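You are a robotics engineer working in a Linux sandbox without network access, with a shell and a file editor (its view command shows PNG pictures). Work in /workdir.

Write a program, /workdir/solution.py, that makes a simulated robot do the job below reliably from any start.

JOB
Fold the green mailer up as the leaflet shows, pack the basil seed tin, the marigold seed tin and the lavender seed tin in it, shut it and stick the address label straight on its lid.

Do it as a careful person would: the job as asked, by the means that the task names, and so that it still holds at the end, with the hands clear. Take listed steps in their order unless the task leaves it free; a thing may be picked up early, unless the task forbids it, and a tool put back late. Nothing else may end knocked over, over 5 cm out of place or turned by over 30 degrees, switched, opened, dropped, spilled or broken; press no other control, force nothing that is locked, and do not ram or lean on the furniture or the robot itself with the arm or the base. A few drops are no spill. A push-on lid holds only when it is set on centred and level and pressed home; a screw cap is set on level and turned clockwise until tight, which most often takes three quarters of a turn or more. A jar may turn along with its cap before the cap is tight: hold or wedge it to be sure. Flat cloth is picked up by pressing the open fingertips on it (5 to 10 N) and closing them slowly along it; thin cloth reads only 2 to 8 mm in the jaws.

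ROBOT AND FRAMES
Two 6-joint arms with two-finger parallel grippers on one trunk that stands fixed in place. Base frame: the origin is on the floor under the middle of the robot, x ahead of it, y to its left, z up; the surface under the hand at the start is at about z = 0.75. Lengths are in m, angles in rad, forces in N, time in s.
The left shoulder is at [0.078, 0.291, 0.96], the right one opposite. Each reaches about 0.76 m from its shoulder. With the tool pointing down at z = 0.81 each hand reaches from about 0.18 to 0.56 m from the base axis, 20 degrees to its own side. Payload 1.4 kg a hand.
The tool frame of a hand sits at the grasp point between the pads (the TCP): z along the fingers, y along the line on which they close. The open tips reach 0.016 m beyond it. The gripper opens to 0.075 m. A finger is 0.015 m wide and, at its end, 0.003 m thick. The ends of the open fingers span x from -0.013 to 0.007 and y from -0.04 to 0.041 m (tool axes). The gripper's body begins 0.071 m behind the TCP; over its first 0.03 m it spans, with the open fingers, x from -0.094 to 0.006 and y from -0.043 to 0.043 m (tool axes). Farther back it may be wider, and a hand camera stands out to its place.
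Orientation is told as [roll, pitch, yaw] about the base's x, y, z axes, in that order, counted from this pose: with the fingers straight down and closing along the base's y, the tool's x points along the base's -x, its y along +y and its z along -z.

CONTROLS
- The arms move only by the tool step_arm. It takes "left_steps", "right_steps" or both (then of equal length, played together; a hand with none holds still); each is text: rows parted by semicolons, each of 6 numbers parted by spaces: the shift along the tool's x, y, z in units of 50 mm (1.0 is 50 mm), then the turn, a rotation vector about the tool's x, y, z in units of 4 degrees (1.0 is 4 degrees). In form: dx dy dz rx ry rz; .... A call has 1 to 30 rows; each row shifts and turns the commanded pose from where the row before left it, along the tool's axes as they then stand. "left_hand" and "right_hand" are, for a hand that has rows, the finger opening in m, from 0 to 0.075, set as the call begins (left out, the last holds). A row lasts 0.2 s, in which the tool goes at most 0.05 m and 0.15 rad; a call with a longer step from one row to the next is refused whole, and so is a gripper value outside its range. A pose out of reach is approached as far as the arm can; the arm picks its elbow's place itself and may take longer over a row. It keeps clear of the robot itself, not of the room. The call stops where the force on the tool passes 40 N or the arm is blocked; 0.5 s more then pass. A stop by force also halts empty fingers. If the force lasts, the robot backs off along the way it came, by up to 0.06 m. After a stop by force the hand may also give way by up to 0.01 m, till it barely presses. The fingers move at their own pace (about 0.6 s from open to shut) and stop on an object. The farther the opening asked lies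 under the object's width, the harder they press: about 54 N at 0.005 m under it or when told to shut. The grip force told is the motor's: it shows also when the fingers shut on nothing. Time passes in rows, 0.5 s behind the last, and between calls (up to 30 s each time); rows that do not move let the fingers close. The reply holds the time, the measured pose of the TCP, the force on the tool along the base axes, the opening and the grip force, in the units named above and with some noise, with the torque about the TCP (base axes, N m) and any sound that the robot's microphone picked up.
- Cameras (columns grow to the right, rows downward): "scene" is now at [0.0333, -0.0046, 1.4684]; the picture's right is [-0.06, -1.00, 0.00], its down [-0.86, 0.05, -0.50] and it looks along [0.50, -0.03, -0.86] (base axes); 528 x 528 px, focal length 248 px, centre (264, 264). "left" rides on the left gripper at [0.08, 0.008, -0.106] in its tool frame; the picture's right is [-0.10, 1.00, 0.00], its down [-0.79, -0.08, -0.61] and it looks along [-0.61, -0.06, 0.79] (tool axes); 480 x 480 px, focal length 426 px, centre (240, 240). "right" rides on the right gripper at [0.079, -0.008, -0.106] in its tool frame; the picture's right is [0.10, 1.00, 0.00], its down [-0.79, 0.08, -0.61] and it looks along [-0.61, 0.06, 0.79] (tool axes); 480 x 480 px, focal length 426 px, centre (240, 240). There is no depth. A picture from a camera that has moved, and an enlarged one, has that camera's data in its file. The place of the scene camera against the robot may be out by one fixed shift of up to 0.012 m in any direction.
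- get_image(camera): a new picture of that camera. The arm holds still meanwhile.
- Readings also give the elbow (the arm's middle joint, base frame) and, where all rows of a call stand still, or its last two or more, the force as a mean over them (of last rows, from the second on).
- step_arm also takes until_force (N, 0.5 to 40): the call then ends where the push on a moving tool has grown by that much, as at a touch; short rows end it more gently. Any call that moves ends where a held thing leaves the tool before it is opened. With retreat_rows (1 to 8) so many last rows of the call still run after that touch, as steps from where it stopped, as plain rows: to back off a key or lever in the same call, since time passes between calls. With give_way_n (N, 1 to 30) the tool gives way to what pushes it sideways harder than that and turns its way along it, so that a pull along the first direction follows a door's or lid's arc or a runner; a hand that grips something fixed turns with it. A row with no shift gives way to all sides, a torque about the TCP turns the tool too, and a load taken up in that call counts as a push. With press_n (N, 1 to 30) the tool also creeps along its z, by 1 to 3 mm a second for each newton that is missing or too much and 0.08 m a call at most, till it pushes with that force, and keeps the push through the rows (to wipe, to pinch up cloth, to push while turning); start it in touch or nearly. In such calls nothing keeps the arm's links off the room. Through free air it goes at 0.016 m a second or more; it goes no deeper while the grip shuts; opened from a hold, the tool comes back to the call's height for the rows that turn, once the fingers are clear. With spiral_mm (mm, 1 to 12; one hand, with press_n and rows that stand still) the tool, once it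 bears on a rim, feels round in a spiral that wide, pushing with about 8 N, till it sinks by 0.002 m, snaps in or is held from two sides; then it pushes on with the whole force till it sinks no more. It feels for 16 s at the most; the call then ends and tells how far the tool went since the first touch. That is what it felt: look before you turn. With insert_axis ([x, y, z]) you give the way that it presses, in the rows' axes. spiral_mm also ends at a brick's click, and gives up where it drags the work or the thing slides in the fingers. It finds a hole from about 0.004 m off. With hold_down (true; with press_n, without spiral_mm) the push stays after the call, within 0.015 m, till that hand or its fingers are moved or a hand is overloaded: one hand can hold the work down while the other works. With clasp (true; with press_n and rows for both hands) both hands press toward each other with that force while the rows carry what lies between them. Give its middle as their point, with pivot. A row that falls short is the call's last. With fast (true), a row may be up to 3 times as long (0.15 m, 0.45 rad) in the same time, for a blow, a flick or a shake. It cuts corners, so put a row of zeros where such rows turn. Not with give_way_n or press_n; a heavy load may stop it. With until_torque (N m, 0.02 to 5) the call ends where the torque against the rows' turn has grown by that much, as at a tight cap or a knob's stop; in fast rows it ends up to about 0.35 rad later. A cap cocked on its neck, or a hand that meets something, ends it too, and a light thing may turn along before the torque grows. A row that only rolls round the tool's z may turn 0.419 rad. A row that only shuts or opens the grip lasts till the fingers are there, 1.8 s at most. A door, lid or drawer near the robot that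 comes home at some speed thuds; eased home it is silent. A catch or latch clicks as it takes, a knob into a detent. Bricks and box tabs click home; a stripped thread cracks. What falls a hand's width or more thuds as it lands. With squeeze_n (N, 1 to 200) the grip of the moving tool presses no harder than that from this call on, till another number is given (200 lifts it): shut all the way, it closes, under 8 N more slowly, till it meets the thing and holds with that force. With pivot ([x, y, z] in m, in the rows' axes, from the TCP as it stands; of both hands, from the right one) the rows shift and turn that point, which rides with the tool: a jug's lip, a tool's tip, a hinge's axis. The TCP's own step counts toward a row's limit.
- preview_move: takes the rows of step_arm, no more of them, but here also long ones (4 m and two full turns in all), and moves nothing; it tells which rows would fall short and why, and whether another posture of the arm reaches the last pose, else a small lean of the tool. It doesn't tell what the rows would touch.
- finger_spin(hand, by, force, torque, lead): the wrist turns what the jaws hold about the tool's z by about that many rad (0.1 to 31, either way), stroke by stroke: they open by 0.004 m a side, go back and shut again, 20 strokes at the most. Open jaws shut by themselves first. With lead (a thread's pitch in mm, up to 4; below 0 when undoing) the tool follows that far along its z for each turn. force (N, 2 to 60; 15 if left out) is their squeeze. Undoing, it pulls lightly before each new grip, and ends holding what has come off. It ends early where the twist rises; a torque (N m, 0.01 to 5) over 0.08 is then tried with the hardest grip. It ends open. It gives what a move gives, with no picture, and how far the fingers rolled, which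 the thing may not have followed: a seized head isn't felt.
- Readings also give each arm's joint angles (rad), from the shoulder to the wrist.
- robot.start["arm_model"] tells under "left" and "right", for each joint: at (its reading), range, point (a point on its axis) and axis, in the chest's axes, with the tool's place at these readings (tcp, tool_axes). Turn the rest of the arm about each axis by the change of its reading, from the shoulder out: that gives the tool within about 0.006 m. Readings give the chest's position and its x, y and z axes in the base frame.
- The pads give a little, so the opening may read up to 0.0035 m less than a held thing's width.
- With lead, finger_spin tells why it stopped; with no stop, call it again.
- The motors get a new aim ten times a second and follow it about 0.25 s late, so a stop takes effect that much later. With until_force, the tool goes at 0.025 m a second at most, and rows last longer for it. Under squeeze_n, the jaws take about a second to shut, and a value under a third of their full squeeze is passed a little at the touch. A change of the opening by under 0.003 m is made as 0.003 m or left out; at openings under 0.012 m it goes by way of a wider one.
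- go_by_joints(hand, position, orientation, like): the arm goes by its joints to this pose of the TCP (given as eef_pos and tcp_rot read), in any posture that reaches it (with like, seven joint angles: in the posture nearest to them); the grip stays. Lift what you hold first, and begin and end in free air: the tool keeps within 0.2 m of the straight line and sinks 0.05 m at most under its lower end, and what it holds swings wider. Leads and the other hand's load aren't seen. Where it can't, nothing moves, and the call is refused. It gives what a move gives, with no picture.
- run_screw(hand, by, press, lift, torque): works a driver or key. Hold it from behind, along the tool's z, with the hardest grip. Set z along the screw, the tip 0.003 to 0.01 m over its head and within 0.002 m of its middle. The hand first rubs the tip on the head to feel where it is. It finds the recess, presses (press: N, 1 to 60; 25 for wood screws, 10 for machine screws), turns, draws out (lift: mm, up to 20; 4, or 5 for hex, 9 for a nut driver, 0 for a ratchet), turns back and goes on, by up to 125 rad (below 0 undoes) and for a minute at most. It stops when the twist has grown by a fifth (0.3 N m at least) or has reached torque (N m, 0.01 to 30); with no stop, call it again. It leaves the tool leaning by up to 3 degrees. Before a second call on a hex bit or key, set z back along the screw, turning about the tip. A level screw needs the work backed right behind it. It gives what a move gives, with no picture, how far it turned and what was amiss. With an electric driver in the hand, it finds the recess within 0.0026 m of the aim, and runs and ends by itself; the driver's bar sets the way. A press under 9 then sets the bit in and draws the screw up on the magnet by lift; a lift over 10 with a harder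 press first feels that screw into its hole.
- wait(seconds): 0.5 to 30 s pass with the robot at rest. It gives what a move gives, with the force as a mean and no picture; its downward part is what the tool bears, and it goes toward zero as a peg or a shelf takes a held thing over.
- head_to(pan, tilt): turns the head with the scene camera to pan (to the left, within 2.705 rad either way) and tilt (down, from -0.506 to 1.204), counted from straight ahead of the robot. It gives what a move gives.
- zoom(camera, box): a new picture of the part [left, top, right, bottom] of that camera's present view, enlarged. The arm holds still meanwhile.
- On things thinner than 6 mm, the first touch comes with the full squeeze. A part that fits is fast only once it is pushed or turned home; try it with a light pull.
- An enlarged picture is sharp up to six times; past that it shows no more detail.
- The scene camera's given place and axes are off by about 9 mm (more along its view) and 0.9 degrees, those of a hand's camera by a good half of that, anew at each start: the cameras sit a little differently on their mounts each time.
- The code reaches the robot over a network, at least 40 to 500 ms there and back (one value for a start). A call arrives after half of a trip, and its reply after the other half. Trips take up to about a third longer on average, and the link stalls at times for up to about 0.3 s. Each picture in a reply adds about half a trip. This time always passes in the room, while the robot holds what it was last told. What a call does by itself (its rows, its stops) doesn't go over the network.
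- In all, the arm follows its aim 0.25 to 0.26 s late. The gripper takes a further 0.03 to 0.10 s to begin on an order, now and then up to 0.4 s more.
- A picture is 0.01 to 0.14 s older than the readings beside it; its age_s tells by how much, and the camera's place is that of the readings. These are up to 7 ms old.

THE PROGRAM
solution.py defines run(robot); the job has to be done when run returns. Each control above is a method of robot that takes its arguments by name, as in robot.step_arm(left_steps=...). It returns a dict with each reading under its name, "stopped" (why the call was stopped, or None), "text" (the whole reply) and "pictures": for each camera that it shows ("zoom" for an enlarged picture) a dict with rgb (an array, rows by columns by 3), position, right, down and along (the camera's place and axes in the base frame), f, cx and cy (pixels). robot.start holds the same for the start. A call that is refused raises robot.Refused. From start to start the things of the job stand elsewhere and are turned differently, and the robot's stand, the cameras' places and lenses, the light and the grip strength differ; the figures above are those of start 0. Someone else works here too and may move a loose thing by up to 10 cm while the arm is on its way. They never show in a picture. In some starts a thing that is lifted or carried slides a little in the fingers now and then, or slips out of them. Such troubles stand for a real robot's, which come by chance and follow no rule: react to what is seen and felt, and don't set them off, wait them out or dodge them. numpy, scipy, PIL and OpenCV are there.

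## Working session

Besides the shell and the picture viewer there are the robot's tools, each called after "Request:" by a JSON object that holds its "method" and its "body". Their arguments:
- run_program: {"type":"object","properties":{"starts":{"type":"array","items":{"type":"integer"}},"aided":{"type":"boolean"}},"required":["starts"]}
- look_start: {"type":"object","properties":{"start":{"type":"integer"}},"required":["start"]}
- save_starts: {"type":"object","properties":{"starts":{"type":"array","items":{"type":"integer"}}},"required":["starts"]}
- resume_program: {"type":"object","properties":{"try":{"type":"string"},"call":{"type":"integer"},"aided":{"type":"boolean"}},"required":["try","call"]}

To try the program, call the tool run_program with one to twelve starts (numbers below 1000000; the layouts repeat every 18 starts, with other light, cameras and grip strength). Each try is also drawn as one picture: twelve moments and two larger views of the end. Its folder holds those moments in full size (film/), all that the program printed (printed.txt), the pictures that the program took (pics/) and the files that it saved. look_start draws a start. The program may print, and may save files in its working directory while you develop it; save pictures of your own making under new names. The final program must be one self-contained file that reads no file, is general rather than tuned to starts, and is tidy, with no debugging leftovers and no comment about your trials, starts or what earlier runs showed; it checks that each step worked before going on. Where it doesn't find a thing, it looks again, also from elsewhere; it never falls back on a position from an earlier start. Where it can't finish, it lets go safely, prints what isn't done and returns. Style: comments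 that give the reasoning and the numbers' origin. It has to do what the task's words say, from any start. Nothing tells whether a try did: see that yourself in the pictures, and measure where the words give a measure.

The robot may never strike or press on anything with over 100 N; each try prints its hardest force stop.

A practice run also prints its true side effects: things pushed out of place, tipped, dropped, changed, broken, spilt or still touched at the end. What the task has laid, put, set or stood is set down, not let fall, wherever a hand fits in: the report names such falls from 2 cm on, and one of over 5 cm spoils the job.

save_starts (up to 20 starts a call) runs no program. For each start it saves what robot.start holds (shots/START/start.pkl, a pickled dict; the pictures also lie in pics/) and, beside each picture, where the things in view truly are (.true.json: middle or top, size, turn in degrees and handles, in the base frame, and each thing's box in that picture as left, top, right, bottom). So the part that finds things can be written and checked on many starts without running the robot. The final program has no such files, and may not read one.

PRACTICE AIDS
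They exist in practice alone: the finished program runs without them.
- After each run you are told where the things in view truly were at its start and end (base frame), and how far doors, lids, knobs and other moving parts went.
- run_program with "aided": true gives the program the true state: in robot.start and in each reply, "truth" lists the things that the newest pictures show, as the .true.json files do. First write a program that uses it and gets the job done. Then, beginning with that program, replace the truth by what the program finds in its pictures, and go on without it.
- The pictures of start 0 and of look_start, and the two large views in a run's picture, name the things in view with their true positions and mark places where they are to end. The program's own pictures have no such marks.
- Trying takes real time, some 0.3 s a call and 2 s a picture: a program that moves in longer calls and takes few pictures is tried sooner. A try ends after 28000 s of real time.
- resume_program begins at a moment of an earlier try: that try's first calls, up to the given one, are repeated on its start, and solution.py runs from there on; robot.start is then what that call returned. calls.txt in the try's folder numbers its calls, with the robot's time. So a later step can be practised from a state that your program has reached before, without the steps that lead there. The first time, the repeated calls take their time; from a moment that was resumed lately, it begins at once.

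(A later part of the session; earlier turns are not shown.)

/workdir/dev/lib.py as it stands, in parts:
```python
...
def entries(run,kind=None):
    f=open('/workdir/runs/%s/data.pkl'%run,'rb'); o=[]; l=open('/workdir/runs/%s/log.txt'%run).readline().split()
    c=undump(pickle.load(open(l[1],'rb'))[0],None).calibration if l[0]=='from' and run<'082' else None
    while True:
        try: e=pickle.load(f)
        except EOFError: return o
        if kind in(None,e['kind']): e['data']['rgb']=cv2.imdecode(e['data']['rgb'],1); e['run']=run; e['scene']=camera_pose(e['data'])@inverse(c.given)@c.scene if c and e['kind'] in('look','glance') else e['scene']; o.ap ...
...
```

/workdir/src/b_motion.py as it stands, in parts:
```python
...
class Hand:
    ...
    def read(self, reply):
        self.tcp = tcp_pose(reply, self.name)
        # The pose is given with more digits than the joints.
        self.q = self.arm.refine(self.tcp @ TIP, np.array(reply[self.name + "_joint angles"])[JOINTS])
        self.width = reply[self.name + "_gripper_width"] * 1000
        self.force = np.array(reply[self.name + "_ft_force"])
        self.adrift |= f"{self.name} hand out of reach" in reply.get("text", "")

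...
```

```bash
cd /workdir; cat src/e_job.py
```

```text
# ---------------------------------------------------------------- the job

MAX_TRIES = 6  # for each step
CARD = .6, 4  # card reads about 1.5 in the jaws, and empty jaws read 0


class Moved(Exception):
    """The mailer has been put elsewhere for a step, which has to begin with a new look."""


class Worker(Watcher):
    """Moves in the box frame."""

    def go(self, side, goal, width=None):
        self.travel(side, self.frame @ goal, self.blocks(), width)

    def to(self, side, *goals, **options):
        self.move({side: [self.frame @ goal for goal in goals]}, **options)

    def force_to(self, side, goals, limit, **options):
        self.follow({side: [self.frame @ goal for goal in goals]}, limit, **options)

    def at(self, side):
        return inverse(self.frame) @ self.hands[side].wanted

    def reach(self, side, goal):
        """Along the fingers to a pose close to something: the last of the way slowly."""
        self.to(side, goal @ back_off(12))
        self.settle(side, rounds=2)
        self.to(side, goal, step=4, keep=True)

    def lift_off(self, side, height=70):
        self.press(side, 0 * Z, rows=3)
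        self.to(side, shift(0, 0, height) @ self.at(side))

    def let_go_floor(self, side):
        self.press(side, 0 * Z, rows=3)
        self.to(side, shift(0, 0, 15) @ self.at(side) @ back_off(65))

    def set_down(self, side, goal, width, force, above=65, back=0):
        """Puts the fingertips on the card and presses."""
        self.go(side, shift(0, 0, above) @ goal @ back_off(back), width)
        if not self.hands[-side].push.any():
            self.glance()
        self.to(side, shift(0, 0, 7) @ goal)
        self.settle(side)
        self.to(side, goal, step=4, keep=True)
        self.press(side, -force * Z)

    def hold(self, role, above=65):
        self.set_down(role.side, role.tip, 0, role.force, above)

    def floor_holds(self, side, force):
        return holds(side, [(side * 25, 0, 2), (side * 50, 0, 2)], force, self.angles)

    def pinch(self, side, what):
        self.grip(side, 0)
        log(self, 'pinched', side)  #D
        if not CARD[0] < self.hands[side].width < CARD[1]:
            raise Trouble(f"the jaws did not get hold of the {what}")

    def untried(self, part):
        """Leaves out the teams whose last role has been in trouble at this step, as long as others are left."""
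        return [team for team in part if team[-1].key not in self.failed] or part

    def engage(self, chosen):
        self.engaged = {team[-1].key for team in chosen}
        return chosen

    def place_for(self, *parts):
        """The best team for each part of a step. If the arms lack room, the mailer is moved instead."""
        placer, now = Placer(self.arms, self.things.values(), self.edge, self.angles), place_of(self.frame)
        parts = [self.untried(part) for part in parts]
        rating, chosen = placer.cast(parts, now)
        if rating > (.6 if self.moves < 2 else .25 if self.moves < 4 else 0):
            say('place', now.round(), '%.2f' % rating)  #D
            return self.engage(chosen)
        goal, best = placer.best(parts, now)
        say('place', now.round(), '%.2f' % rating, goal.round(), '%.2f' % best)  #D
        if rating > .6 * best:
            return self.engage(chosen)
        if not best or self.moves > 7:
            self.failed = set()
            raise Trouble("there is no place on the table at which the arms reach")
        by_wall = self.angles["front"] > 60 and not lid_down(self.angles)
        try:
            way, team = placer.way(now, goal, self.untried((wall_grips if by_wall else drag_grips)(self.angles)))
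        except Trouble:
            if chosen:
                return self.engage(chosen)
            self.failed = set()
            raise
        self.engage([team])
        (self.carry if by_wall else self.drag)(box_frame(*way.T), *team)
        raise Moved

    def best_way(self, side, ways, width, thing):
        """ways holds lists of poses (base frame) for taking something off a thing; the key of the one with the most room."""
        placer = Placer(self.arms, [self.things[name] for name in self.things if name != thing], self.edge, self.angles)
        roles = [Role(side, [(inverse(self.frame) @ tip, width) for tip in poses], how=key) for key, poses in ways.items()]
        rating, chosen = placer.cast([alone(*roles)], place_of(self.frame))
        say('way %.2f' % rating, chosen and chosen[0][0].how)  #D
        if not chosen:
            raise Trouble(f"the {NAME[side]} hand does not reach the {thing}")
        return chosen[0][0].how

    def drag(self, frames, *team):
        """Pressed fingertips take the card along. They creep on it by about 1 mm a second, so the way is
        made briskly, and the soft arms are helped by a level push as great as the table's friction."""
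        for role in team:
            self.hold(role, above=40)
        goals = self.joint_goals({role.side: [frame @ role.tip for frame in frames[:0:-3][::-1]] for role in team}, 9)
        for first in [*range(0, len(goals[RIGHT]), 4), -1]:
            runs, pushes = {side: run[first:][:4] for side, run in goals.items()}, {}
            for role in team:
                hand = self.hands[role.side]
                ahead = (hand.arm.tip(runs[role.side][-1]) - hand.tip)[:3, 3] * (1, 1, 0)
                # A hand that has fallen behind is pushed harder, and relieved of the load that its lag adds.
                extra = np.clip([*hand.lag[:2] / 8, (hand.force[2] - role.force) / 2], -3, 3)
                pushes[role.side] = role.force * (.55 * ahead / max(np.linalg.norm(ahead), 6) - Z) + extra
            self.play(runs, pushes=pushes)
            say('    ', first, *[(self.hands[s].lag[:2].round(), self.hands[s].force[2].round()) for s in goals])  #D
        self.frame = frames[-1]
        log(self, 'slid', RIGHT, LEFT)  #D
        self.play({side: run[-1:] * 3 for side, run in goals.items()}, pushes={side: 0 * Z for side in goals})
        self.move({side: shift(0, 0, 40) @ self.hands[side].wanted for side in goals})
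        self.park(RIGHT, LEFT)

    def carry(self, frames, role):
        """Held by its front wall and lifted a little, the mailer slides on its far end and nothing digs in."""
        side, ((tip, width), (before, _)) = role.side, role.poses
        self.go(side, before, width)
        self.glance()
        self.to(side, tip)
        self.settle(side)
        self.pinch(side, "front wall")
        self.follow({side: [frame @ shift(0, 0, 4) @ tip for frame in frames[1:]]}, 6, step=12, rows=5, free=Z)
        self.frame = frames[-1]
        self.to(side, tip, keep=True)
        self.settle(side, within=2)
        log(self, 'slid', side)  #D
        self.grip(side, width)
        self.to(side, before)
        self.park(side)

    def pry(self, side, edge, times=1):
        """Each time leaves more of a bend. The finger with the greater load stays put, and that has to be
        the heel. If the jaws fall shut, how far the heel slid tells how to lean the hand next time."""
        hand, first = self.hands[side], edge.first_tilt
        for _ in range(8):
            self.set_down(side, edge.pry(first), edge.span + 6, PRY_FORCE, above=25)
            before = hand.tip[:3, 3]
            self.grip(side, 0, squeeze=12)
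            slid = (hand.tip[:3, 3] - before) @ self.frame[:3, :3] @ edge.outward + (edge.span + 6 - hand.width) / 2
            log(self, 'squeezed %.1f slid %.1f' % (first, slid), side)  #D
            self.to(side, *[edge.pry(first + tilt) for tilt in (1, 2, 3, 4, 5, 6, 8)], keep=True)
            if hand.width > 28:
                self.to(side, edge.pry(first + 30), step=7, keep=True)
                self.call("wait", seconds=1.5)
            if hand.width > 28:
                times -= 1
            elif CARD[0] < hand.width < CARD[1]:
                times = 0  # the flap has shot up between the jaws
            else:
                first += .8 if slid > 10 else -.8
            log(self, 'pried', side)  #D
            self.press(side, 0 * Z, rows=3)
            self.to(side, shift(0, 0, 25) @ self.at(side), widths={side: edge.span + 12}, step=4)
            log(self, 'pry rest', side)  #D
            if not times:
                return
        raise Trouble("the edge of a flap could not be pried up")

    def get_under(self, side, edge):
        """Feels for the table beside the pried edge, then slides a fingertip just above it under the edge."""
        self.go(side, edge.lift(-9, 35), edge.opening)
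        self.to(side, edge.lift(-9, 6))
        self.settle(side)
        self.to(side, edge.lift(-9, -2), step=4, keep=True)
        z = float(np.clip(-self.hands[side].lag[2], -1, 6))
        log(self, 'touch z=%.1f' % z, side)  #D
        self.to(side, edge.lift(-9, z), keep=True)
        self.force_to(side, [edge.lift(4, z)], 4, step=4, free=Z)
        self.settle(side, free=Z)
        log(self, 'under', side)  #D


class Job(Worker):
    def __init__(self, robot):
        super().__init__(robot)
        self.tries, self.moves, self.wing_bends = Counter(), 0, {}
        self.engaged, self.failed = set(), set()  # keys of roles
        self.in_jaws, self.laid, self.rubbed = None, False, False  # of the label; in_jaws is the grip on it

    def fold_front(self):
        workers = [edge.role(side, (edge.lift(-9, 0), 40), (front_arc(edge, 90), 40), (front_arc(edge, 150), 40))
                   for edge in FRONT_EDGES for side in (LEFT, RIGHT) if side * edge.point[0] > 0]
        holders = [role for side in (RIGHT, LEFT) for role in holds(side, [(side * 60, 20, 2)], 16, {"front": 150})]
        (worker, holder), = self.place_for(teams(workers, holders))
        side, edge, angle = worker.side, worker.how, self.angles["front"]
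        say('   ', NAME[side], edge.point, edge.upright.round(2), edge.slope, 'holder', holder.tip[:3, 2].round(2), holder.tip[:3, 0].round(2))  #D
        self.hold(holder)
        if angle < 14:
            self.pry(side, edge, 2 if angle < 9 else 1)
        if angle < 30:
            self.get_under(side, edge)
        else:
            self.go(side, front_arc(edge, angle - 20) @ back_off(50), edge.opening)
            self.reach(side, front_arc(edge, angle - 20))
        self.force_to(side, [front_arc(edge, a) for a in np.arange(149, max(10, angle - 20), -5)[::-1]], 12)
        self.settle(side, 12)
        snap(self, 'set', side, -side)  #D
        self.call("wait", seconds=10)
        self.to(side, *[front_arc(edge, a) for a in range(130, 69, -10)])
        self.to(side, shift(0, -10, 50) @ self.at(side))
        self.angles["front"] = 86
        self.lift_off(-side)
        self.park(side, -side)

    def take_flat_lid(self):
        """One finger lifts tuck, lid and back wall from below, until the jaws can slide on over the tuck."""
        def rim(angles):
            return apply(panel_poses(angles)["tuck"], edge.point)

        def lifted(more, deep, width=40):
            # The lid's crease yields 0.72 as much as the wall's.
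            _, y, z = rim({"back": back + more, "lid": lid + .72 * more, "tuck": max(self.angles["tuck"], 14)})
            tip = edge.lift(edge.point[1] - y, z)
            return tip @ shift(0, np.sign(tip[1, 1]) * (40 - width) / 2, deep)

        edge, back, lid = TUCK_EDGE, self.angles["back"], self.angles["lid"]
        height, most = rim(self.angles)[2], (45 - back - lid) / 1.72
        if most < 2:
            grasp = lid_grasp(back, lid)
            wide = shift(*(rim(self.angles) - rim({**self.angles, "tuck": 0})) / 2) @ grasp
            self.go(RIGHT, wide @ back_off(80), 56)
            self.to(RIGHT, wide, grasp)
            return self.pinch(RIGHT, "lid")
        if height < 9:
            self.pry(RIGHT, edge)
        first = 2 if height < 35 else -3
        if height < 35:
            self.get_under(RIGHT, edge)
        else:
            self.go(RIGHT, lifted(first, -40), edge.opening)
        self.force_to(RIGHT, [lifted(more, 12) for more in np.linspace(first, most, 5)], 4, step=12, rows=3)
        snap(self, 'lifted', RIGHT, LEFT, at=(0, 120, 60))  #D
        self.to(RIGHT, lifted(most, 58), step=8)
        self.settle(RIGHT)
        self.to(RIGHT, lifted(most, 58, 10), widths={RIGHT: 12}, step=6)
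        self.pinch(RIGHT, "lid")

    def fold_back(self):
        worker = TUCK_EDGE.role(RIGHT, (TUCK_EDGE.lift(-9, 0), 40), (lid_grasp(30, 22), 40), (lid_grasp(150, -80), 2))
        (_, holder), = self.place_for(teams([worker], holds(LEFT, [(x, -17, 2) for x in (0, -40, 40)], 16, {"front": 88, "back": 150, "lid": -80})))
        self.hold(holder)
        self.take_flat_lid()
        # Pulled straight, back wall and lid tell how far from the floor's crease the jaws hold.
        x = self.at(RIGHT)[0, 3]
        self.force_to(RIGHT, [lid_grasp(60, 0, x)], 6, step=10)
        self.press(RIGHT, self.frame[:3, :3] @ (0, 3, 5))
        held = inverse(self.frame) @ self.hands[RIGHT].tip
        y = FLOOR_Y + np.hypot(held[1, 3] - FLOOR_Y, held[2, 3] - MID)
        say('felt', x, y)  #D
        self.press(RIGHT, 0 * Z, rows=2)

        def holding(*keys):
            return [lid_grasp(back, lid, x, y) for back, lid in along(keys, 6)]

        keys = [(60, 0), (110, -48), (150, -80)]
        self.force_to(RIGHT, holding(*keys), 12, step=10)
        self.settle(RIGHT, 12)
        log(self, 'set', RIGHT, LEFT)  #D
        self.call("wait", seconds=10)
        self.to(RIGHT, *holding(keys[-1], (88, -38)))
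        log(self, 'back', RIGHT)  #D
        self.grip(RIGHT, 40)
        self.to(RIGHT, self.at(RIGHT) @ back_off(75))
        self.angles.update(back=84, lid=-41, tuck=8)
        self.lift_off(LEFT)
        self.park(RIGHT, LEFT)

    def fold_ear(self, side, wall):
        def sweep(first, last):
            return [ear_push(side, wall, a, self.angles[wall]) for a in np.linspace(first, last, 2 + int(abs(last - first) / 10))]

        now = self.angles[wall + " ear", side]
        poses = sweep(min(now, 60) - 21, 155)
        # The leaning fingers have to pass behind an ear that is bent back.
        poses[0] = shift(0, np.sign(PANELS[wall][1][1]) * max(0, -10 - now) / 2, 0) @ poses[0]
        leaving = [shift(0, 0, 13 - tip[2, 3]) @ tip for tip in sweep(145, 65)]
        leaving.append(shift(0, 0, 35) @ leaving[-1] @ back_off(15))
        worker = Role(side, [(tip, 0) for tip in (poses[0] @ back_off(65), *poses[::6], poses[-1], leaving[-1])])
        (_, holder), = self.place_for(teams([worker], self.floor_holds(-side, 12)))
        self.hold(holder)
        self.go(side, poses[0] @ back_off(65), 0)
        self.reach(side, poses[0])
        # The joints turn back here, which upsets the height; that is set right before the tips touch.
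        self.to(side, poses[1], step=4, keep=True)
        self.settle(side)
        log(self, 'behind', side)  #D
        self.force_to(side, poses[2:], 6, rows=3)
        self.settle(side, 6)
        log(self, 'ear', side)  #D
< truncated lines 307-530 >
...ettle(LEFT)
        self.move({LEFT: shift(0, 0, -2) @ place}, step=5, keep=True)
        self.grip(LEFT, 50)
        self.move({LEFT: shift(0, 0, 70) @ place}, keep=True)

    def pack_tin(self, name):
        hand, place = self.hands[LEFT], TIN_PLACES[name]
        self.place_for(alone(Role(LEFT, [(shift(0, 0, z) @ tip, 50) for tip in TIN_PLACES.values() for z in (0, 75)])))
        foot = self.find_tin(name)
        grasps = {a: tin_grasp(foot, apply(turn(Z, a), unit([*(hand.arm.foot - foot[:2]), 0]))) for a in (0, 30, -30, 60, -60, 90, -90)}
        grasp = grasps[self.best_way(LEFT, {a: [tip, shift(0, 0, 55) @ tip] for a, tip in grasps.items()}, 64, "tray")]
        self.travel(LEFT, shift(0, 0, 50) @ grasp, self.blocks(), 64)
        tinlog(self, 'over', name)  #D
        self.confirm(name + " tin", foot, [seen for seen, _ in find_lids(self.hand_picture(LEFT)[0], foot, 15, foot[2] - TABLE_Z, .18)])
        self.move({LEFT: shift(0, 0, 20) @ grasp})
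        self.settle(LEFT)
        self.move({LEFT: grasp}, step=6, keep=True)
        self.grip(LEFT, 0, squeeze=25)
        tinlog(self, 'tin', name)  #D
        try:
            self.move({LEFT: shift(0, 0, 55) @ grasp})
            if self.holds_tin():
                self.go(LEFT, shift(0, 0, 75) @ place)
                self.glance()
        except Trouble:
            if self.holds_tin():
                self.travel(LEFT, shift(0, 0, 55) @ grasp, self.blocks())
                self.put_tin(grasp)
            raise
        if not self.holds_tin():
            raise Trouble("the tin is not in the jaws")
        tinlog(self, 'above', name)  #D
        self.put_tin(self.frame @ place)
        self.packed.add(name)
        tinlog(self, 'left', name)  #D
        self.park(LEFT)

    def reopen(self):
        """After a try that has missed, the lid rests low and lacks the spring that presses it into the jaws."""
        def lifting(side, first, last):
            return [lid_lift(side, angle) for angle in np.linspace(first, last, 9)]

        def team(side):
            poses = lifting(side, self.opened - 24, 146)
            return Role(side, [(tip, 0) for tip in (poses[0] @ back_off(50), *poses[::4])]), ridge_holder(-side)

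        (worker, holder), = self.place_for([team(RIGHT), team(LEFT)])
        side = worker.side
        self.set_down(-side, holder.tip, 0, holder.force, above=8, back=60)
        self.go(side, worker.tip, 0)
        self.force_to(side, lifting(side, self.opened - 24, 146), 4, step=12, rows=3)
        snap(self, 'reopened', side, -side, at=(0, 40, 100))  #D
        self.call("wait", seconds=10)
        self.to(side, *lifting(side, 146, 85))
        self.to(side, self.at(side) @ back_off(50))
        self.angles["lid"] = -22
        self.lift_off(-side, 40)
        self.park(side, -side)

    def shut_parts(self, side):
        first = shift(0, 20, 0) @ lid_push(side, self.opened, 72, 0)
        held = [first @ back_off(62), first, lid_push(side, 90, 72, 0), lid_push(side, 44, 72, -14), lid_push(side, *wedge(42, 125))]
        return ([(Role(side, [(tip, 60) for tip in held]), ridge_holder(-side))],
                alone(Role(side, [(lid_push(side, *key), key[1]) for key in ((0, 60, 0), wedge(21, 125))], 12)))

    def lead_lid(self, side, tip, width, **options):
        hand = self.hands[side]
        self.force_to(side, [tip], 4, step=5, rows=6, widths={side: width}, **options)
        log(self, 'w%.0f' % width, side)  #D
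        if np.linalg.norm(hand.lag) > 14 or hand.lag[2] < -8 or hand.width > width + 7:
            raise Trouble("the lid did not follow")

    def shut(self, side):
        """The jaws take the corner between lid and tuck, squeeze the tuck inward and lead it down behind the front wall."""
        def through(*keys, **options):
            for key in keys:
                self.lead_lid(side, lid_push(side, *key), key[1], **options)

        # The open mailer is the easier to move, so the place has to suit the label as well.
        holder = self.place_for(*self.shut_parts(side), *self.label_parts())[0][1]
        self.set_down(-side, holder.tip, 0, holder.force, above=8, back=60)
        # Leaning back, the front finger passes round the tuck's rim and comes down on its face. Edge-on, the tuck would jam.
        poses = [lid_push(side, opened, 72, np.interp(opened, [44, 75], [-14, 0])) for opened in np.linspace(self.opened, 44, 10)]
        self.go(side, shift(0, 20, 0) @ poses[0] @ back_off(62), 72)
        self.to(side, shift(0, 20, 0) @ poses[0], *poses)
        self.grip(side, 72, squeeze=10)
        through((42, 62, -14), (42, 52, -11), wedge(42, 80))
        # Without a push toward the lid's crease, the corner slides out of the closing jaws. The tuck clears the front wall from 105 on.
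        inward = self.frame[:3, :3] @ (0, cos(42), -sin(42))
        self.press(side, 2.5 * inward, rows=3)
        through(*[wedge(42, tuck) for tuck in (92, 104, 115, 125)], free=self.frame[:3, 0])
        # The other hand is in a wing's way. Any strain left in the arm would shift the mailer when that hand lets go.
        self.play({side: [self.hands[side].q] * 4}, pushes={side: inward})
        snap(self, 'wedge', side, -side, at=(0, 0, 70), half=130)  #D
        held = inverse(lid_poses(42)["lid"]) @ self.at(side)
        self.press(-side, 0 * Z, rows=3)
        self.to(-side, shift(0, 0, 8) @ self.at(-side), shift(0, 0, 8) @ self.at(-side) @ back_off(70))
        log(self, 'left', side)  #D
        for opened in (35, 28, 21):
            self.lead_lid(side, lid_poses(opened)["lid"] @ held, wedge(42, 125)[1], free=self.frame[:3, 1])
        snap(self, 'in', side, at=(0, 0, 70), half=130)  #D
        # From 24 degrees up the tuck would spring out over the front wall; below 16 the front finger would stand on that wall.
        through(wedge(16, 112), (14, 42, 21), (12, 52, 7), (7, 60, 0), (0, 60, 0), pushes={side: 0 * Z})
        self.press(side, -12 * Z)
        log(self, 'pressed', side)  #D
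        self.grip(side, 60)
        self.stroke_off(side)
        self.park(side, -side)

    def stroke_off(self, side):
        """The tuck holds by friction alone. A finger that drags backward as it leaves lets the lid spring up, so it goes forward."""
        self.to(side, shift(0, -6, 1) @ self.at(side), step=1.3, pushes={side: 0 * Z})
        self.to(side, shift(0, -8, 50) @ self.at(side), step=8)
        self.angles.update(lid=90, tuck=90)

    def dab_part(self):
        return alone(Role(LEFT, [(lid_touch(LEFT, 0, y), 0) for y in (40, -40)], 9))

    def press_lid(self, ys=(-40,)):
        """Presses on points of the label's middle line. Rubbing would drag the mailer along."""
        self.place_for(self.dab_part())
        self.go(LEFT, shift(0, 0, 60) @ lid_touch(LEFT, 0, ys[0]), 0)
        self.glance()
        for y in ys:
            self.to(LEFT, shift(0, 0, 15) @ lid_touch(LEFT, 0, y), lid_touch(LEFT, 0, y), step=8)
            self.press(LEFT, -9 * Z)
            log(self, 'dab', LEFT)  #D
            if y != ys[-1]:
                self.lift_off(LEFT, 15)
        self.stroke_off(LEFT)
        self.park(LEFT)

    def label_grip(self):
        return self.best_way(RIGHT, {grip: label_peel(self.label, grip) for grip in LABEL_GRIPS}, 30, "feeder")

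    def label_parts(self):
        grip = self.in_jaws or self.label_grip()
        first, last = label_lay(45, grip), label_lay(3, grip)
        layer = Role(RIGHT, [(first, 2), (last, 2), (last @ back_off(50), 12)])
        return [(layer, Role(LEFT, [(lid_touch(LEFT, 0, 12), 0)], 10))], self.dab_part()

    def peel_label(self):
        def find(picture, point):
            return find_label(picture, point, 100, point[2])

        self.note(None, self.seek("label", find, 120, [self.label[:3, 3]]))
        grip, middle = self.label_grip(), self.label[:3, 3]
        before, grasp, *lifting = label_peel(self.label, grip)
        self.travel(RIGHT, before, self.blocks(), 30)
        lablog(self, 'before')  #D
        seen = find_label(self.hand_picture(RIGHT)[0], middle, 65, middle[2])
        self.confirm("label", middle, [seen[:3, 3]] if seen is not None and gap(seen, self.label)[1] < 6 else [])
        self.move({RIGHT: grasp @ back_off(12)})
        self.settle(RIGHT)
        self.move({RIGHT: grasp}, step=6, keep=True)
        # The label bends up at the feeder's edge, 10 from where the jaws have to be to get round it.
        self.move({RIGHT: grasp @ shift(0, 10 * np.sign(grasp[2, 1]), 0)}, step=5, keep=True)
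        self.grip(RIGHT, 0)
        log(self, 'label pinched', RIGHT)  #D
        self.in_jaws = grip
        self.move({RIGHT: lifting}, step=8)
        lablog(self, 'lifted %s' % (grip,))  #D
        # The label is too thin to show in the jaws' reading.
        self.go(RIGHT, shift(0, 0, 50) @ label_lay(47, grip))
        if find(self.zoom(middle, 120), middle) is not None:
            self.in_jaws = None
            raise Trouble("the label has stayed on its feeder")
        self.peeled = True

    def stick_label(self):
        """The label's far end is put on the lid first, and the rest is lowered onto it."""
        def laid(slope):
            return label_lay(slope, grip)

        if self.in_jaws:
            self.go(RIGHT, shift(0, 0, 50) @ label_lay(47, self.in_jaws))
        else:
            self.place_for(*self.label_parts())
            self.peel_label()
        grip = self.in_jaws
        lablog(self, 'above')  #D
        self.glance()
        self.to(RIGHT, shift(0, 0, 15) @ laid(47))
        self.settle(RIGHT)
        lablog(self, 'close')  #D
        self.in_jaws, self.laid = None, True
        for slope in (47, 35, 22, 14, 9):
            self.to(RIGHT, laid(slope), step=5, keep=True)
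            self.settle(RIGHT, 2, rounds=1)
        lablog(self, 'laid')  #D
        # The glue clings to the lower finger, so the other hand holds the label down while it is drawn out.
        self.go(LEFT, shift(0, 0, 40) @ lid_touch(LEFT, 0, 12), 0)
        self.reach(LEFT, lid_touch(LEFT, 0, 12))
        self.press(LEFT, -10 * Z)
        self.grip(RIGHT, 14)
        self.to(RIGHT, *[shift(0, -way, .3 * way) @ laid(9) for way in (8, 20, 40)], step=6)
        self.to(RIGHT, self.at(RIGHT) @ back_off(40))
        lablog(self, 'drawn')  #D
        self.lift_off(LEFT, 40)
        self.park(RIGHT, LEFT)

    def rub_label(self):
        self.press_lid(range(40, -41, -16))
        self.rubbed = True
        lablog(self, 'done')  #D

    def duties(self):
        """The steps in the leaflet's order: what is to be done, whether it is, and the method with its arguments.
        Angles are seen to within a few degrees, so the finest limits ease with each try."""
        angles, tries = self.angles, self.tries
        for wall, step, newest in (("front", self.fold_front, angles["back"] < 20), ("back", self.fold_back, angles["front ear", RIGHT] < 20)):
            sides = [side for side in (RIGHT, LEFT) if angles[wall + " ear", side] > 60]
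            if sides:
                yield f"stand up the {wall} wall", angles[wall] > 64, self.raise_wall, sides[-1], wall
            else:
                yield f"fold up the {wall} wall", angles[wall] > (72 if newest else 55), step
        for side in (RIGHT, LEFT):
            for wall in ("front", "back"):
                what = f"fold in the {NAME[side]} {wall} ear"
                hidden = angles["outer", side] > 40
                yield what, hidden or angles[wall + " ear", side] > 77 - 2 * tries[what], self.fold_ear, side, wall
        for side in (RIGHT, LEFT):
            roll = angles["top", side] + angles["inner", side]
            yield f"crease the {NAME[side]} inner wall", roll > 65, self.crease_roll, side
            yield f"roll over the {NAME[side]} side wall", roll > 172, self.fold_side, side
        tucked = tuck_folded(angles) or self.packed
        for side in (LEFT, RIGHT):
            what = f"fold in the {NAME[side]} wing"
            yield what, tucked or abs(angles["wing", side] - 92.5) < 3.5 + 1.5 * tries[what], self.fold_wing, side
        yield "fold in the tuck", tucked, self.fold_tuck, RIGHT
        for name in TIN_PLACES:
            yield f"pack the {name} tin", name in self.packed, self.pack_tin, name
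        yield "lift the lid for another try", not TUCKED_IN < self.opened < 88, self.reopen
        yield "shut the lid", self.opened <= TUCKED_IN, self.shut, LEFT
        yield "press the lid home", self.opened < 4 + 2 * tries["press the lid home"], self.press_lid
        yield "stick on the label", self.laid, self.stick_label
        yield "press the label flat on the lid", self.rubbed and self.on_lid is not None, self.rub_label

    def withdraw(self):
        """Lets go of all but the label, and backs out the way the fingers went in. A hand that holds the mailer down goes last."""
        for side, hand in sorted(self.hands.items(), key=lambda item: np.linalg.norm(item[1].push)):
            if np.abs(hand.q - PARKED).max() < .1:
                continue
            widths = {} if side == RIGHT and self.in_jaws else {side: min(hand.width + 12, 75)}
            with suppress(Trouble):
                self.play({side: [hand.q] * 4}, widths, {side: 0 * Z}, squeeze_n=200)
            for up, back in ((10, 55), (45, 0)):
                with suppress(Trouble):
                    self.move({side: shift(0, 0, up) @ hand.tip @ back_off(back)})
        self.park(RIGHT, LEFT)

    def work(self):
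        """Does the first step that is not done, looks at what came of it, and so on."""
        while True:
            self.look()
            what, _, step, *arguments = next((duty for duty in self.duties() if not duty[1]), (None, None, None))
            if not what:
                return
            if self.tries[what] == MAX_TRIES:
                raise Trouble(f"could not {what}")
            begin(self, what)  #D
            self.engaged = set()
            try:
                step(*arguments)
                self.failed = set()
            except Moved:
                self.moves += 1
                continue
            except Trouble as trouble:
                print(f"While trying to {what}: {trouble}")
                log(self, 'TROUBLE %s' % trouble, RIGHT, LEFT)  #D
                self.failed |= self.engaged
                self.withdraw()
            self.tries[what] += 1
            self.moves = 0

    def give_up(self):
        self.withdraw()
        if self.in_jaws:
            before, grasp, *lifting = label_peel(self.label, self.in_jaws)
            self.travel(RIGHT, lifting[-1], self.blocks())
            self.move({RIGHT: lifting[::-1] + [grasp]}, step=8)
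            self.in_jaws = None
            self.withdraw()


def run(robot):
    job = Job(robot)
    try:
        job.survey()
        job.work()
    except Trouble as trouble:
        print(f"Stopped: {trouble}. Not done:", "; ".join(duty[0] for duty in job.duties() if not duty[1]))
        with suppress(Trouble):
            job.give_up()
```

```bash
cd /workdir; cat > /tmp/t1.py <<'E'
exec(open('/workdir/dev/lib.py').read())
E=entries('089_start207')
last=None
for e in E:
    t=[x for x in e['truth'] if 'tray' in str(x.get('name',''))] if isinstance(e['truth'],list) else None
    if t:
        s=str({k:t[0][k] for k in t[0] if k in('middle','turn','turned','turn_deg')})
        if s!=last: print(e['kind'],{k:e[k] for k in e if k in('n','call','t','tag')},s)
        last=s
print(E[0].keys())
E
python3 /tmp/t1.py; grep -n '=====\|place' runs/089_start207/log.txt | cut -c1-150 | head -40
```

```text
dict_keys(['kind', 'data', 'scene', 'frame', 'angles', 'doing', 'G', 'truth', 'side', 'q', 'fit', 'hq', 'lead', 'run'])
38:===== fold up the front wall
40:place [ 293. -100.   19.] 0.00 [ 345. -102.   50.] 1.00
51:===== fold up the front wall
53:place [330. -93.  39.] 0.52 [ 345. -102.   50.] 1.00
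62:===== fold up the front wall
64:place [ 286. -135.   66.] 0.00 [ 350. -108.   52.] 1.00
76:===== fold up the front wall
78:place [320. -97.  49.] 0.31
101:===== fold up the back wall
103:place [321. -97.  49.] 0.00 [374.  36. -98.] 0.94
110:===== fold up the back wall
112:place [370.  35. -99.] 0.60
128:===== fold in the right front ear
130:place [369.  35. -99.] 0.00 [411.   0.  -6.] 0.10
137:===== fold in the right front ear
139:place [412.   0.  -7.] 0.11 [406. -38.   0.] 0.47
146:===== fold in the right front ear
148:place [406. -37.  -1.] 0.45
155:===== fold in the right back ear
157:place [405. -37.  -1.] 0.00 [373. -54.  -4.] 1.00
164:===== fold in the right back ear
166:place [373. -54.  -5.] 1.00
173:===== fold in the left front ear
175:place [373. -54.  -5.] 0.00 [ 322. -176.  -20.] 1.00
182:===== fold in the left front ear
184:place [ 320. -176.  -20.] 0.99
191:===== fold in the left back ear
193:place [ 320. -176.  -20.] 0.00 [ 331. -156.    2.] 1.00
200:===== fold in the left back ear
202:place [ 329. -155.    2.] 0.94
209:===== crease the right inner wall
211:place [ 329. -155.    2.] 0.00 [369. -92.   6.] 1.00
218:===== crease the right inner wall
220:place [368. -94.   5.] 0.97
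234:===== roll over the right side wall
236:place [368. -94.   5.] 0.97
248:===== roll over the right side wall
250:place [368. -93.   5.] 0.98
270:===== crease the left inner wall
272:place [368. -93.   5.] 0.00 [378. -86. -18.] 1.00
```

```bash
cd /workdir; cat src/d_moves.py
```

```text
# ---------------------------------------------------------------- the hands' poses, in the box frame

PARKED = np.array([-.8, -.2, 1.95, 1.15, 1.57, 0])  # joints: drawn back and swung out of the scene camera's view


def lean(right, back):
    """Direction from the fingertips to the wrist of a hand that leans by so many degrees."""
    return unit([np.tan(np.radians(right)), np.tan(np.radians(back)), 1])


def back_off(distance):
    return shift(0, 0, -distance)


def touching(point, back, camera, finger=None, width=0):
    """Pose that has at point the camera-side corner of the fingertip which lies toward finger."""
    axes = hand_pose((0, 0, 0), back, camera)
    across = 0 if finger is None else np.sign(axes[:3, 1] @ finger) * width / 2
    return shift(*(point - apply(axes, (6, across, 0)))) @ axes


def along(keys, parts):
    keys = np.array(keys, float)
    return [a + (b - a) * f for a, b in zip(keys, keys[1:]) for f in np.linspace(0, 1, parts + 1)[1:]]


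def holds(side, spots, force, *states, leans=(14, 25, 36), twists=(0, -45, 45, -90, 90)):
    """Shut fingers that press on one of the spots, leaning any way that clears the card in these states."""
    card, roles = Obstacles([panel for angles in states for panel in mailer_blocks(np.eye(4), angles, spots[0][2] + 6)]), []
    for slope in leans:
        for heading, twist in grid(range(0, 360, 30), twists if slope < 30 else twists[:3]):
            back, camera = (cos(heading) * sin(slope), sin(heading) * sin(slope), cos(slope)), (cos(heading + twist), sin(heading + twist), 0)
            roles += [Role(side, [(touching(np.array(spot), back, np.array(camera)), 0)], force) for spot in spots]
    return [role for role in roles if card.distance(role.balls[:, :3], role.balls[:, 3]) > 3]


def drag_grips(angles):
    """Both hands on the shut lid, or on the flat blank and so far apart that they turn it without slipping."""
    if lid_down(angles):
        return teams(*[holds(side, [(side * 62, 0, 51)], 9, leans=(12, 22), twists=(0, -90, 90)) for side in (RIGHT, LEFT)], 20)
    spots = [(110, 0, 2), (160, 0, 2), (95, 168, 2), (30, 230, 2)]
    rights, lefts = (holds(side, [(side * x, y, z) for x, y, z in spots], 9, angles, leans=(12,), twists=(0, -90, 90)) for side in (RIGHT, LEFT))
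    return [(a, b) for a, b in teams(rights, lefts, 25) if np.linalg.norm((a.tip - b.tip)[:3, 3]) > 210]


def wall_grips(angles):
    """Pinches on the front wall, beside its thumb notch and clear of the lid."""
    wall, lid = panel_poses(angles)["front"], Obstacles(mailer_blocks(np.eye(4), angles, WALL + 8))
    tips = [wall @ hand_pose((x, -FLOOR_Y - 25, MID), (sin(out * camera), -cos(out), 0), camera * X)
            for out in (15, 0, 35, -15) for camera in (1, -1) for x in (-35, 35)]
    roles = [Role(side, [(tip, 30), (tip @ back_off(40), 30)]) for tip in tips for side in (RIGHT, LEFT)]
    return alone(*[role for role in roles if lid.distance(role.balls[:, :3], role.balls[:, 3]) > 8])


class Edge:
    """The free edge of a flat flap. A fingertip is too blunt to get under it. So one finger presses on
    the card behind the crease, the other squeezes against the edge and lifts it by friction as the
    hand tilts; the crease keeps enough of that bend for a fingertip."""
    opening = 40

    def __init__(self, point, outward, span, camera, camera_lean, slope=30, first_tilt=-1.8):
        self.point, self.outward, self.span, self.camera, self.slope = np.array(point, float), outward, span, camera, slope
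        self.upright, self.first_tilt = Z + camera * np.tan(np.radians(camera_lean)), first_tilt

    def pry(self, tilt):
        # Turned by 4 degrees so that the fingertip's lowest corner meets the edge first.
        heel = self.point - self.span * self.outward + 2 * Z
        flat = touching(heel, self.upright, self.camera, -self.outward, self.span + 6)
        return turn(cross(self.outward, Z), tilt, heel) @ turn(cross(self.outward, self.camera), 4, heel) @ flat

    def lift(self, inward, z):
        """The hand leans outward by its slope, and the outer fingertip is so far within the flat edge."""
        back = self.upright + self.outward * np.tan(np.radians(self.slope))
        return touching(self.point - inward * self.outward + z * Z, back, self.camera, self.outward, self.opening)

    def role(self, side, *poses):
        return Role(side, [(self.pry(0), self.span + 6), (self.pry(28), self.span), *poses], PRY_FORCE, self)


PRY_FORCE = 18
FRONT_EDGES = [Edge((x, -103, 0), -Y, 62, camera * X, camera_lean, slope)
               for slope in (30, 20) for camera_lean in (16, 28, 5) for x in (-70, 70, -40, 40) for camera in (1, -1)]
# The back wall is folded with the lid pointing to the right: the robot is then toward +x.
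TUCK_EDGE = Edge((0, 253.3, 0), Y, 62, X, 10, 35, -2.6)


def side_edge(side):
    return Edge((side * 188.5, -22, 0), side * X, 58, -Y, 14)


def front_arc(edge, angle):
    radius = np.interp(angle, [10, 60], [45, 38])
    return edge.lift(WALL - radius * cos(angle), 1 + radius * sin(angle))


def lid_grasp(back, lid, x=-15, y=TUCK_Y - 11):
    """The jaws reach over the tuck onto the lid and hold both as one flat piece."""
    return panel_poses({"back": back, "lid": lid})["lid"] @ hand_pose((x, y, MID), (sin(9), cos(9), 0), X)


def ear_push(side, wall, angle, wall_angle):
    """Shut fingers on the outside of an ear of the "front" or "back" wall. A push high up would tip the
    wall inward and jam the ear on the card below it, so the tips begin low and rise. Later they sink
    again, and their drag keeps the wall from being pushed outward."""
    out, end = np.interp(angle, [20, 80], [38, 34]), -1 if wall == "front" else 1
    ear = panel_poses({wall: wall_angle, (wall + " ear", side): angle})[wall + " ear", side]
    x, y, _ = apply(ear, (side * (EAR_X + out), end * (FLOOR_Y + 14), -5))
    at = x, y, np.interp(angle, [0, 55, 150], [11, 25, 15])
    if wall == "front":
        return hand_pose(at, lean(side * 42, np.interp(angle, [10, 150], [-18, 7])), side * X)
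    # Held sideways, the hand clears the lid's wing.
    return hand_pose(at, lean(side * np.interp(angle, [40, 120], [42, 28]), np.interp(angle, [10, 150], [4, -33])), -Y)


def ear_grasp(side, wall, wall_angle):
    """Pinch from above on an ear that is folded in."""
    _, crease, axis, _ = PANELS[wall]
    end = np.sign(crease[1])
    return turn(axis, wall_angle - 90, crease) @ hand_pose((side * EAR_X, end * (FLOOR_Y - 27), 28), lean(0, -12 - 8 * end), -Y)


def inner_wall(side, outer, roll):
    """roll is the angle of the inner wall against the outer one; the narrow top takes little of it."""
    return panel_poses({("outer", side): outer, ("top", side): roll / 8, ("inner", side): roll * 7 / 8})["inner", side]


def on_inner_wall(side, outer, roll, depth):
    return apply(inner_wall(side, outer, roll), (side * (188.5 - depth), -12, 0))


def rim_push(side, roll, overlap, off=0):
    """Shut, upright fingers with the inner wall's rim on their back, so much above the tip. Pushed
    edgewise like this, the inner wall rises and the outer wall stays flat."""
    return touching(on_inner_wall(side, 0, roll, 0) + (side * (3.5 + off), 0, -overlap), lean(0, -14), -Y)


def face_push(side, roll):
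    return touching(on_inner_wall(side, 0, roll, 19), lean(side * 25, -14), -Y, -side * X, 6)


def inner_grasp(side, outer, roll):
    return inner_wall(side, outer, roll) @ hand_pose((side * 166.5, -6, MID), (side * cos(14), -sin(14), 0), -Y)


def straddle(side, outer, height, slope, width):
    """The outer finger's tip on the outer wall, height from its crease; the other finger is over the box."""
    at = apply(turn(-side * Y, outer, (side * FLOOR_X, 0, MID)), (side * (FLOOR_X + height), -12, 0))
    return touching(at, lean(side * slope, -14), -Y, side * X, width)


def ridge_press(side, swing, height, width=58):
    """The inner finger keeps the rolled wall shut with its straight edge, while the open hand swings
    round it by so many degrees until the other finger stands over the wall's ridge."""
    back = lean(side * np.interp(swing, [0, 80], [0, -4]), np.interp(swing, [0, 60], [-14, -28]))
    return touching(np.array([side * 80.5, -18, height]), back, (side * sin(swing), -cos(swing), 0), (-side, -1, 0), width)


def ridge_hold(side, y=0):
    """The sloping side of the shut fingers lies on a finished side wall, the hand well outside the box."""
    return hand_pose((side * 87, y, 52), lean(side * 34, 0), (-side * cos(35), -sin(35), 0)) @ shift(13, 0, 9)


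def ridge_holder(side):
    """So far forward, that hold is clear of the wings; it comes and goes under the lid's edge."""
    tip = ridge_hold(side, -33)
    return Role(side, [(tip, 0), (shift(0, 0, 8) @ tip @ back_off(70), 0)], 14)


def lid_poses(opened, tuck=0):
    """The panels with the tray finished and the lid opened by so many degrees; 90 is upright."""
    return panel_poses({"back": 90, "lid": 90 - opened, "tuck": tuck})


def tuck_grasp(side, out, opened=90, tuck=0):
    """Pinch over the tuck's rim; the hand leans out to its own side by so many degrees."""
    return lid_poses(opened, tuck)["tuck"] @ hand_pose((side * (out - 10), TUCK_Y + 19, MID), (side * sin(out), cos(out), 0), side * X)


def over_tuck(side, out, opened, tuck):
    """The open jaws stand upright over the tuck's rim, the back finger the nearer to it."""
    rim, upright = (apply(lid_poses(*angles)["tuck"], TUCK_EDGE.point) for angles in ((opened, tuck), (90, 0)))
    return shift(*(rim - upright + (opened - 90) * np.array([0, -.3, .1]))) @ tuck_grasp(side, out)


def wing_push(side, angle):
    """Shut fingers on the outside of a wing of the upright lid."""
    wing = panel_poses({"back": 90, ("wing", side): angle})["wing", side]
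    at = apply(wing, (side * (WING_X + np.interp(angle, [20, 80], [26, 29])), LID_Y + 60, -5))
    return hand_pose(at, lean(side * 52, np.interp(angle, [0, 150], [8, -35])), side * X)


def wing_pull(side, angle):
    """Shut fingers on its inside."""
    wing = panel_poses({"back": 90, ("wing", side): angle})["wing", side]
    return touching(apply(wing, (side * (WING_X + 32), LID_Y + 60, 2)), lean(side * 5, -50), side * X)


def lid_push(side, opened, width, forward):
    """The back finger is on the lid's outside, 27 from the tuck's crease, or hooks that crease while
    the lid leans back. The hand leans forward by so many degrees."""
    lid = lid_poses(opened)["lid"]
    at = apply(lid, (side * 10, TUCK_Y - 27, 0)) if opened < 90 else apply(lid, (side * 10, TUCK_Y, 0)) - 25 * Z
    return touching(at, lean(side * 22, -forward), side * X, Y, width)


def lid_lift(side, angle):
    """Shut fingers from the front, their tips on a circle round the lid's crease that meets the tuck's inside near its root."""
    return hand_pose(apply(lid_poses(angle)["lid"], (side * 10, TUCK_Y + 9, MID)), lean(side * 28, -52), side * X)


def wedge(opened, tuck):
    """The arguments of lid_push that put the front fingertip on the tuck, as far from the crease."""
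    return opened, 54 * cos(tuck / 2) + 2, tuck / 2 - opened


def tin_grasp(foot, toward):
    """Pinch on a tin that stands at foot; the hand leans 25 degrees toward its camera's side."""
    return hand_pose(np.add(foot, 6 * Z), Z + np.tan(np.radians(25)) * np.array(toward), np.array(toward))


# The first tin goes to the back, the others in front of it on either side: 7 apart and clear of the wings.
TIN_PLACES = {"basil": tin_grasp((0, 20, 2), -Y), "marigold": tin_grasp((43, -5, 2), -X),
              "lavender": tin_grasp((-43, -5, 2), (-cos(20), -sin(20), 0))}


# The leaflet has the label 20 right of the lid's middle, its long side from front to back.
LABEL_HALF = np.array([30, 47.5, 0])
LABEL_AT = np.array([20, .5, 51])
LABEL_GRIPS = [(40, 1, 0), (45, 1, 0), (40, 1, 10), (45, 1, 10), (40, 1, 20)]  # pitch, camera and swing, the best first


def label_pinch(tip, ahead, pitch, camera, swing):
    """The jaws on the end of a label that runs toward ahead. They slope by pitch and are swung in their
    own plane; camera is 1 to have the camera on the left."""
    return hand_pose(tip, Z * sin(pitch) - ahead * cos(pitch), camera * cross(Z, ahead)) @ turn(Y, swing)


def label_peel(label, grip):
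    """The way to the free end of the label on its feeder, the grasp, and the way up and back that peels it off."""
    ahead = label[:3, 0]
    grasp = label_pinch(apply(label, (-32, 0, 2)), ahead, *grip)
    return [grasp @ back_off(60)] + [shift(*(up * Z - back * ahead)) @ grasp for back, up in ((0, 0), (4, 20), (22, 50), (35, 110))]


def label_lay(slope, grip, free=80):
    """The label's far end is on the lid, and its free length rises to the jaws at this slope."""
    return label_pinch(LABEL_AT + (0, LABEL_HALF[1] - free * cos(slope), free * sin(slope)), Y, *grip)


def lid_touch(side, x, y, out=25, back=0):
    return touching(LABEL_AT + (x, y, 0), lean(side * out, back), side * X)
```

```bash
cd /workdir; sed -n 30,112p runs/089_start207/log.txt | cut -c1-200; cat > /tmp/t1.py <<'E'
exec(open('/workdir/dev/lib.py').read())
E=entries('089_start207')
print(type(E[5]['truth']), str(E[5]['truth'])[:400])
E
python3 /tmp/t1.py
```

```text
cal -1 [ 0.3 -0.7 -1.5  8.9 -0.8 -2.2]
cal -1 [ 0.1 -0.2  1.   0.3  0.4  2.2]
cal -1 [-1.3  0.4 -0.7 -3.9 -3.9  6.1]
gauge [-3.1  2.8  0.8] edge 194.9022904346955 tray [  2.  -1. -15.] label [-3.  0.  0.] 328s
SAVED cal call 116 t=236
   [m0 #1]
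seen [ 293. -100.   19.] 
look |  | box [0 0] 0 tilt 0
===== fold up the front wall
SAVED s1 call 118 t=236
place [ 293. -100.   19.] 0.00 [ 345. -102.   50.] 1.00
glance 0 |  | box [0 0] 0 tilt 0
     0 (array([-29.,  -7.]), np.float64(2.0)) (array([  6., -19.]), np.float64(9.0))
     4 (array([-1., -3.]), np.float64(13.0)) (array([0., 6.]), np.float64(7.0))
     8 (array([-16.,  -2.]), np.float64(4.0)) (array([ 12., -11.]), np.float64(11.0))
     12 (array([3., 1.]), np.float64(12.0)) (array([1., 1.]), np.float64(6.0))
     -1 (array([1., 5.]), np.float64(6.0)) (array([ 1., -1.]), np.float64(10.0))
slid R p=[118  -4   2] lag=[-2  4  1] rot=1 F=[-2 -2  6] w=0.0 L p=[-94 163  -2] lag=[2 0 5] rot=0 F=[ 1 -2 10] w=0.0 |  | box [-18  -3] -10 tilt 0
   [m0 #2]
seen [330. -93.  39.] Lfe=2
look |  | box [0 0] 1 tilt 0
===== fold up the front wall
SAVED s2 call 142 t=305
place [330. -93.  39.] 0.52 [ 345. -102.   50.] 1.00
glance 0 |  | box [0 0] 1 tilt 0
     0 (array([-26.,  -7.]), np.float64(5.0)) (array([14., -3.]), np.float64(9.0))
     -1 (array([53., 11.]), np.float64(23.0)) (array([-41.,  10.]), np.float64(-0.0))
slid R p=[ 81 -46  -2] lag=[34 42  6] rot=11 F=[ 3  3 23] w=0.0 L p=[-57 180   8] lag=[-38 -18  -5] rot=9 F=[-1  0  0] w=0.0 |  | box [-33 -55] 8 tilt 0
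   [m0 #3]
seen [ 286. -135.   66.] Lfe=2 Lbe=-3 Lo=55 Lw=-2
look |  | box [-1  0] 1 tilt 0
OFF [ 1. -0. -1.] Lo -0(+55)
===== fold up the front wall
SAVED s3 call 164 t=364
place [ 286. -135.   66.] 0.00 [ 350. -108.   52.] 1.00
glance 0 |  | box [-1  0] 1 tilt 0
     0 (array([-26.,   3.]), np.float64(4.0)) (array([-17.,   5.]), np.float64(5.0))
     4 (array([ 4., -2.]), np.float64(12.0)) (array([13., -1.]), np.float64(12.0))
     8 (array([-28.,   4.]), np.float64(5.0)) (array([-32.,  -0.]), np.float64(4.0))
     12 (array([42., -6.]), np.float64(18.0)) (array([ 20., -11.]), np.float64(19.0))
     16 (array([-60.,  -8.]), np.float64(-0.0)) (array([-47.,   4.]), np.float64(-1.0))
     -1 (array([40.,  7.]), np.float64(18.0)) (array([ 19., -11.]), np.float64(15.0))
slid R p=[ 88 -34  -3] lag=[27 31  6] rot=8 F=[ 6  4 18] w=0.0 L p=[-116  159   -4] lag=[21  3  7] rot=5 F=[ 7  2 15] w=0.0 |  | box [-34 -11] -3 tilt 0
   [m0 #4]
seen [320. -97.  49.] Lbe=-2 Lw=-2
look |  | box [-1  0] 1 tilt 0
===== fold up the front wall
SAVED s4 call 191 t=426
place [320. -97.  49.] 0.31
    right [  70. -103.    0.] [-0.09  0.    1.  ] 20 holder [ 0.21 -0.37 -0.91] [-0.87 -0.5   0.  ]
glance 0 |  | box [-1  0] 1 tilt 0
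squeezed -1.8 slid 5.3 R p=[ 72 -79  -2] lag=[2 3 4] rot=1 F=[ 1  0 19] w=56.0 |  | box [-1  0] 1 tilt 0
pried R p=[ 74 -53   0] lag=[ -1 -19  19] rot=4 F=[ 0  1 13] w=0.0 |  | box [-1  0] 1 tilt 0
pry rest R p=[ 73 -73  42] lag=[1 2 2] rot=1 F=[-1  0  0] w=74.0 |  | box [-1  0] 1 tilt 0
squeezed -2.6 slid 10.1 R p=[ 71 -81  -3] lag=[2 6 4] rot=1 F=[ 2  1 21] w=52.0 |  | box [-1  0] -0 tilt 0
pried R p=[ 75 -57   0] lag=[ -2 -15  19] rot=4 F=[-1 -1 11] w=0.0 | front=4 | box [-1  0] -0 tilt 0
pry rest R p=[ 74 -73  42] lag=[-1  1  2] rot=0 F=[ 0  0 -1] w=73.5 |  | box [-1  0] -0 tilt 0
squeezed -1.8 slid 4.9 R p=[ 70 -80  -2] lag=[3 5 4] rot=1 F=[ 0  0 19] w=53.7 |  | box [-1 -1] -0 tilt 0
pried R p=[ 71 -75  11] lag=[2 3 7] rot=1 F=[ 0 -3 15] w=46.0 | front=34 | box [-1  0] 1 tilt 0
pry rest R p=[ 73 -73  43] lag=[0 1 1] rot=1 F=[ 0 -1 -1] w=74.0 | front=14 | box [-1  0] 1 tilt 0
squeezed -1.8 slid 6.3 R p=[ 72 -79  -2] lag=[1 4 4] rot=1 F=[ 0  0 20] w=54.0 |  | box [-1  0] -0 tilt 0
pried R p=[ 72 -74  11] lag=[1 3 8] rot=1 F=[ 1 -2 17] w=44.5 | front=46 | box [-1  0] -0 tilt 0
pry rest R p=[ 74 -74  42] lag=[0 2 1] rot=1 F=[ 1  1 -1] w=74.0 | front=22 | box [-1  0] 1 tilt 0
touch z=1.8 R p=[ 78 -93   7] lag=[-2  0 -2] rot=0 F=[ 0 -1  5] w=41.0 |  | box [-1  0] 1 tilt 0
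under R p=[ 77 -80  10] lag=[-1  0 -1] rot=0 F=[1 0 0] w=41.0 |  | box [-1  0] 1 tilt 0
   [m0 #5]
set R p=[78  1 29] lag=[-2 -3 -1] rot=1 F=[ 1 -2  7] w=41.0 L p=[-60  26  -5] lag=[ 5 -3  7] rot=1 F=[ 0  1 21] w=0.0 | front=148 Rfe=-24 Lfe=-24 | box [-1  0] 1 tilt 0
   [m0 #6]
seen [321. -97.  49.] front=88 Rfe=-12 Lbe=-2 Lw=-2
look | front=89 Rfe=-12 Lfe=-13 | box [-1 -1] 1 tilt 0
OFF [ 1.  1. -1.] Lfe -13(+12)
===== fold up the back wall
SAVED s5 call 287 t=621
place [321. -97.  49.] 0.00 [374.  36. -98.] 0.94
glance 0 |  | box [-1 -1] 1 tilt 0
pinched R p=[ 36 -56  26] lag=[-1  1  0] rot=0 F=[-1  0  2] w=1.5 |  | box [ 0 -1] 1 tilt 0
slid R p=[ 36 -53  25] lag=[-1 -1  1] rot=1 F=[ 1 -2  4] w=1.5 |  | box [6 2] -0 tilt 0
   [m0 #7]
seen [370.  35. -99.] front=88 Rfe=-12 Rbe=-4 Rw=-3 Lfe=-13 Li=2
look | front=88 Rfe=-12 Lfe=-13 | box [2 0] 1 tilt 0
===== fold up the back wall
SAVED s6 call 308 t=671
place [370.  35. -99.] 0.60
<class 'dict'> {'green mailer': {'name': 'green mailer', 'centre': [0.296, -0.103, 0.751], 'size': [0.171, 0.107, 0.002], 'yaw': -72.0, 'tilt': 0, 'foot_top_z': [0.75, 0.752]}, 'basil seed tin': {'name': 'basil seed tin', 'centre': [0.317, 0.255, 0.782], 'size': [0.042, 0.042, 0.017], 'yaw': -85.0, 'tilt': 0, 'foot_top_z': [0.774, 0.791]}, 'green mailer inside': {'name': 'green mailer inside', 'top': [0.3, -0.10
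```

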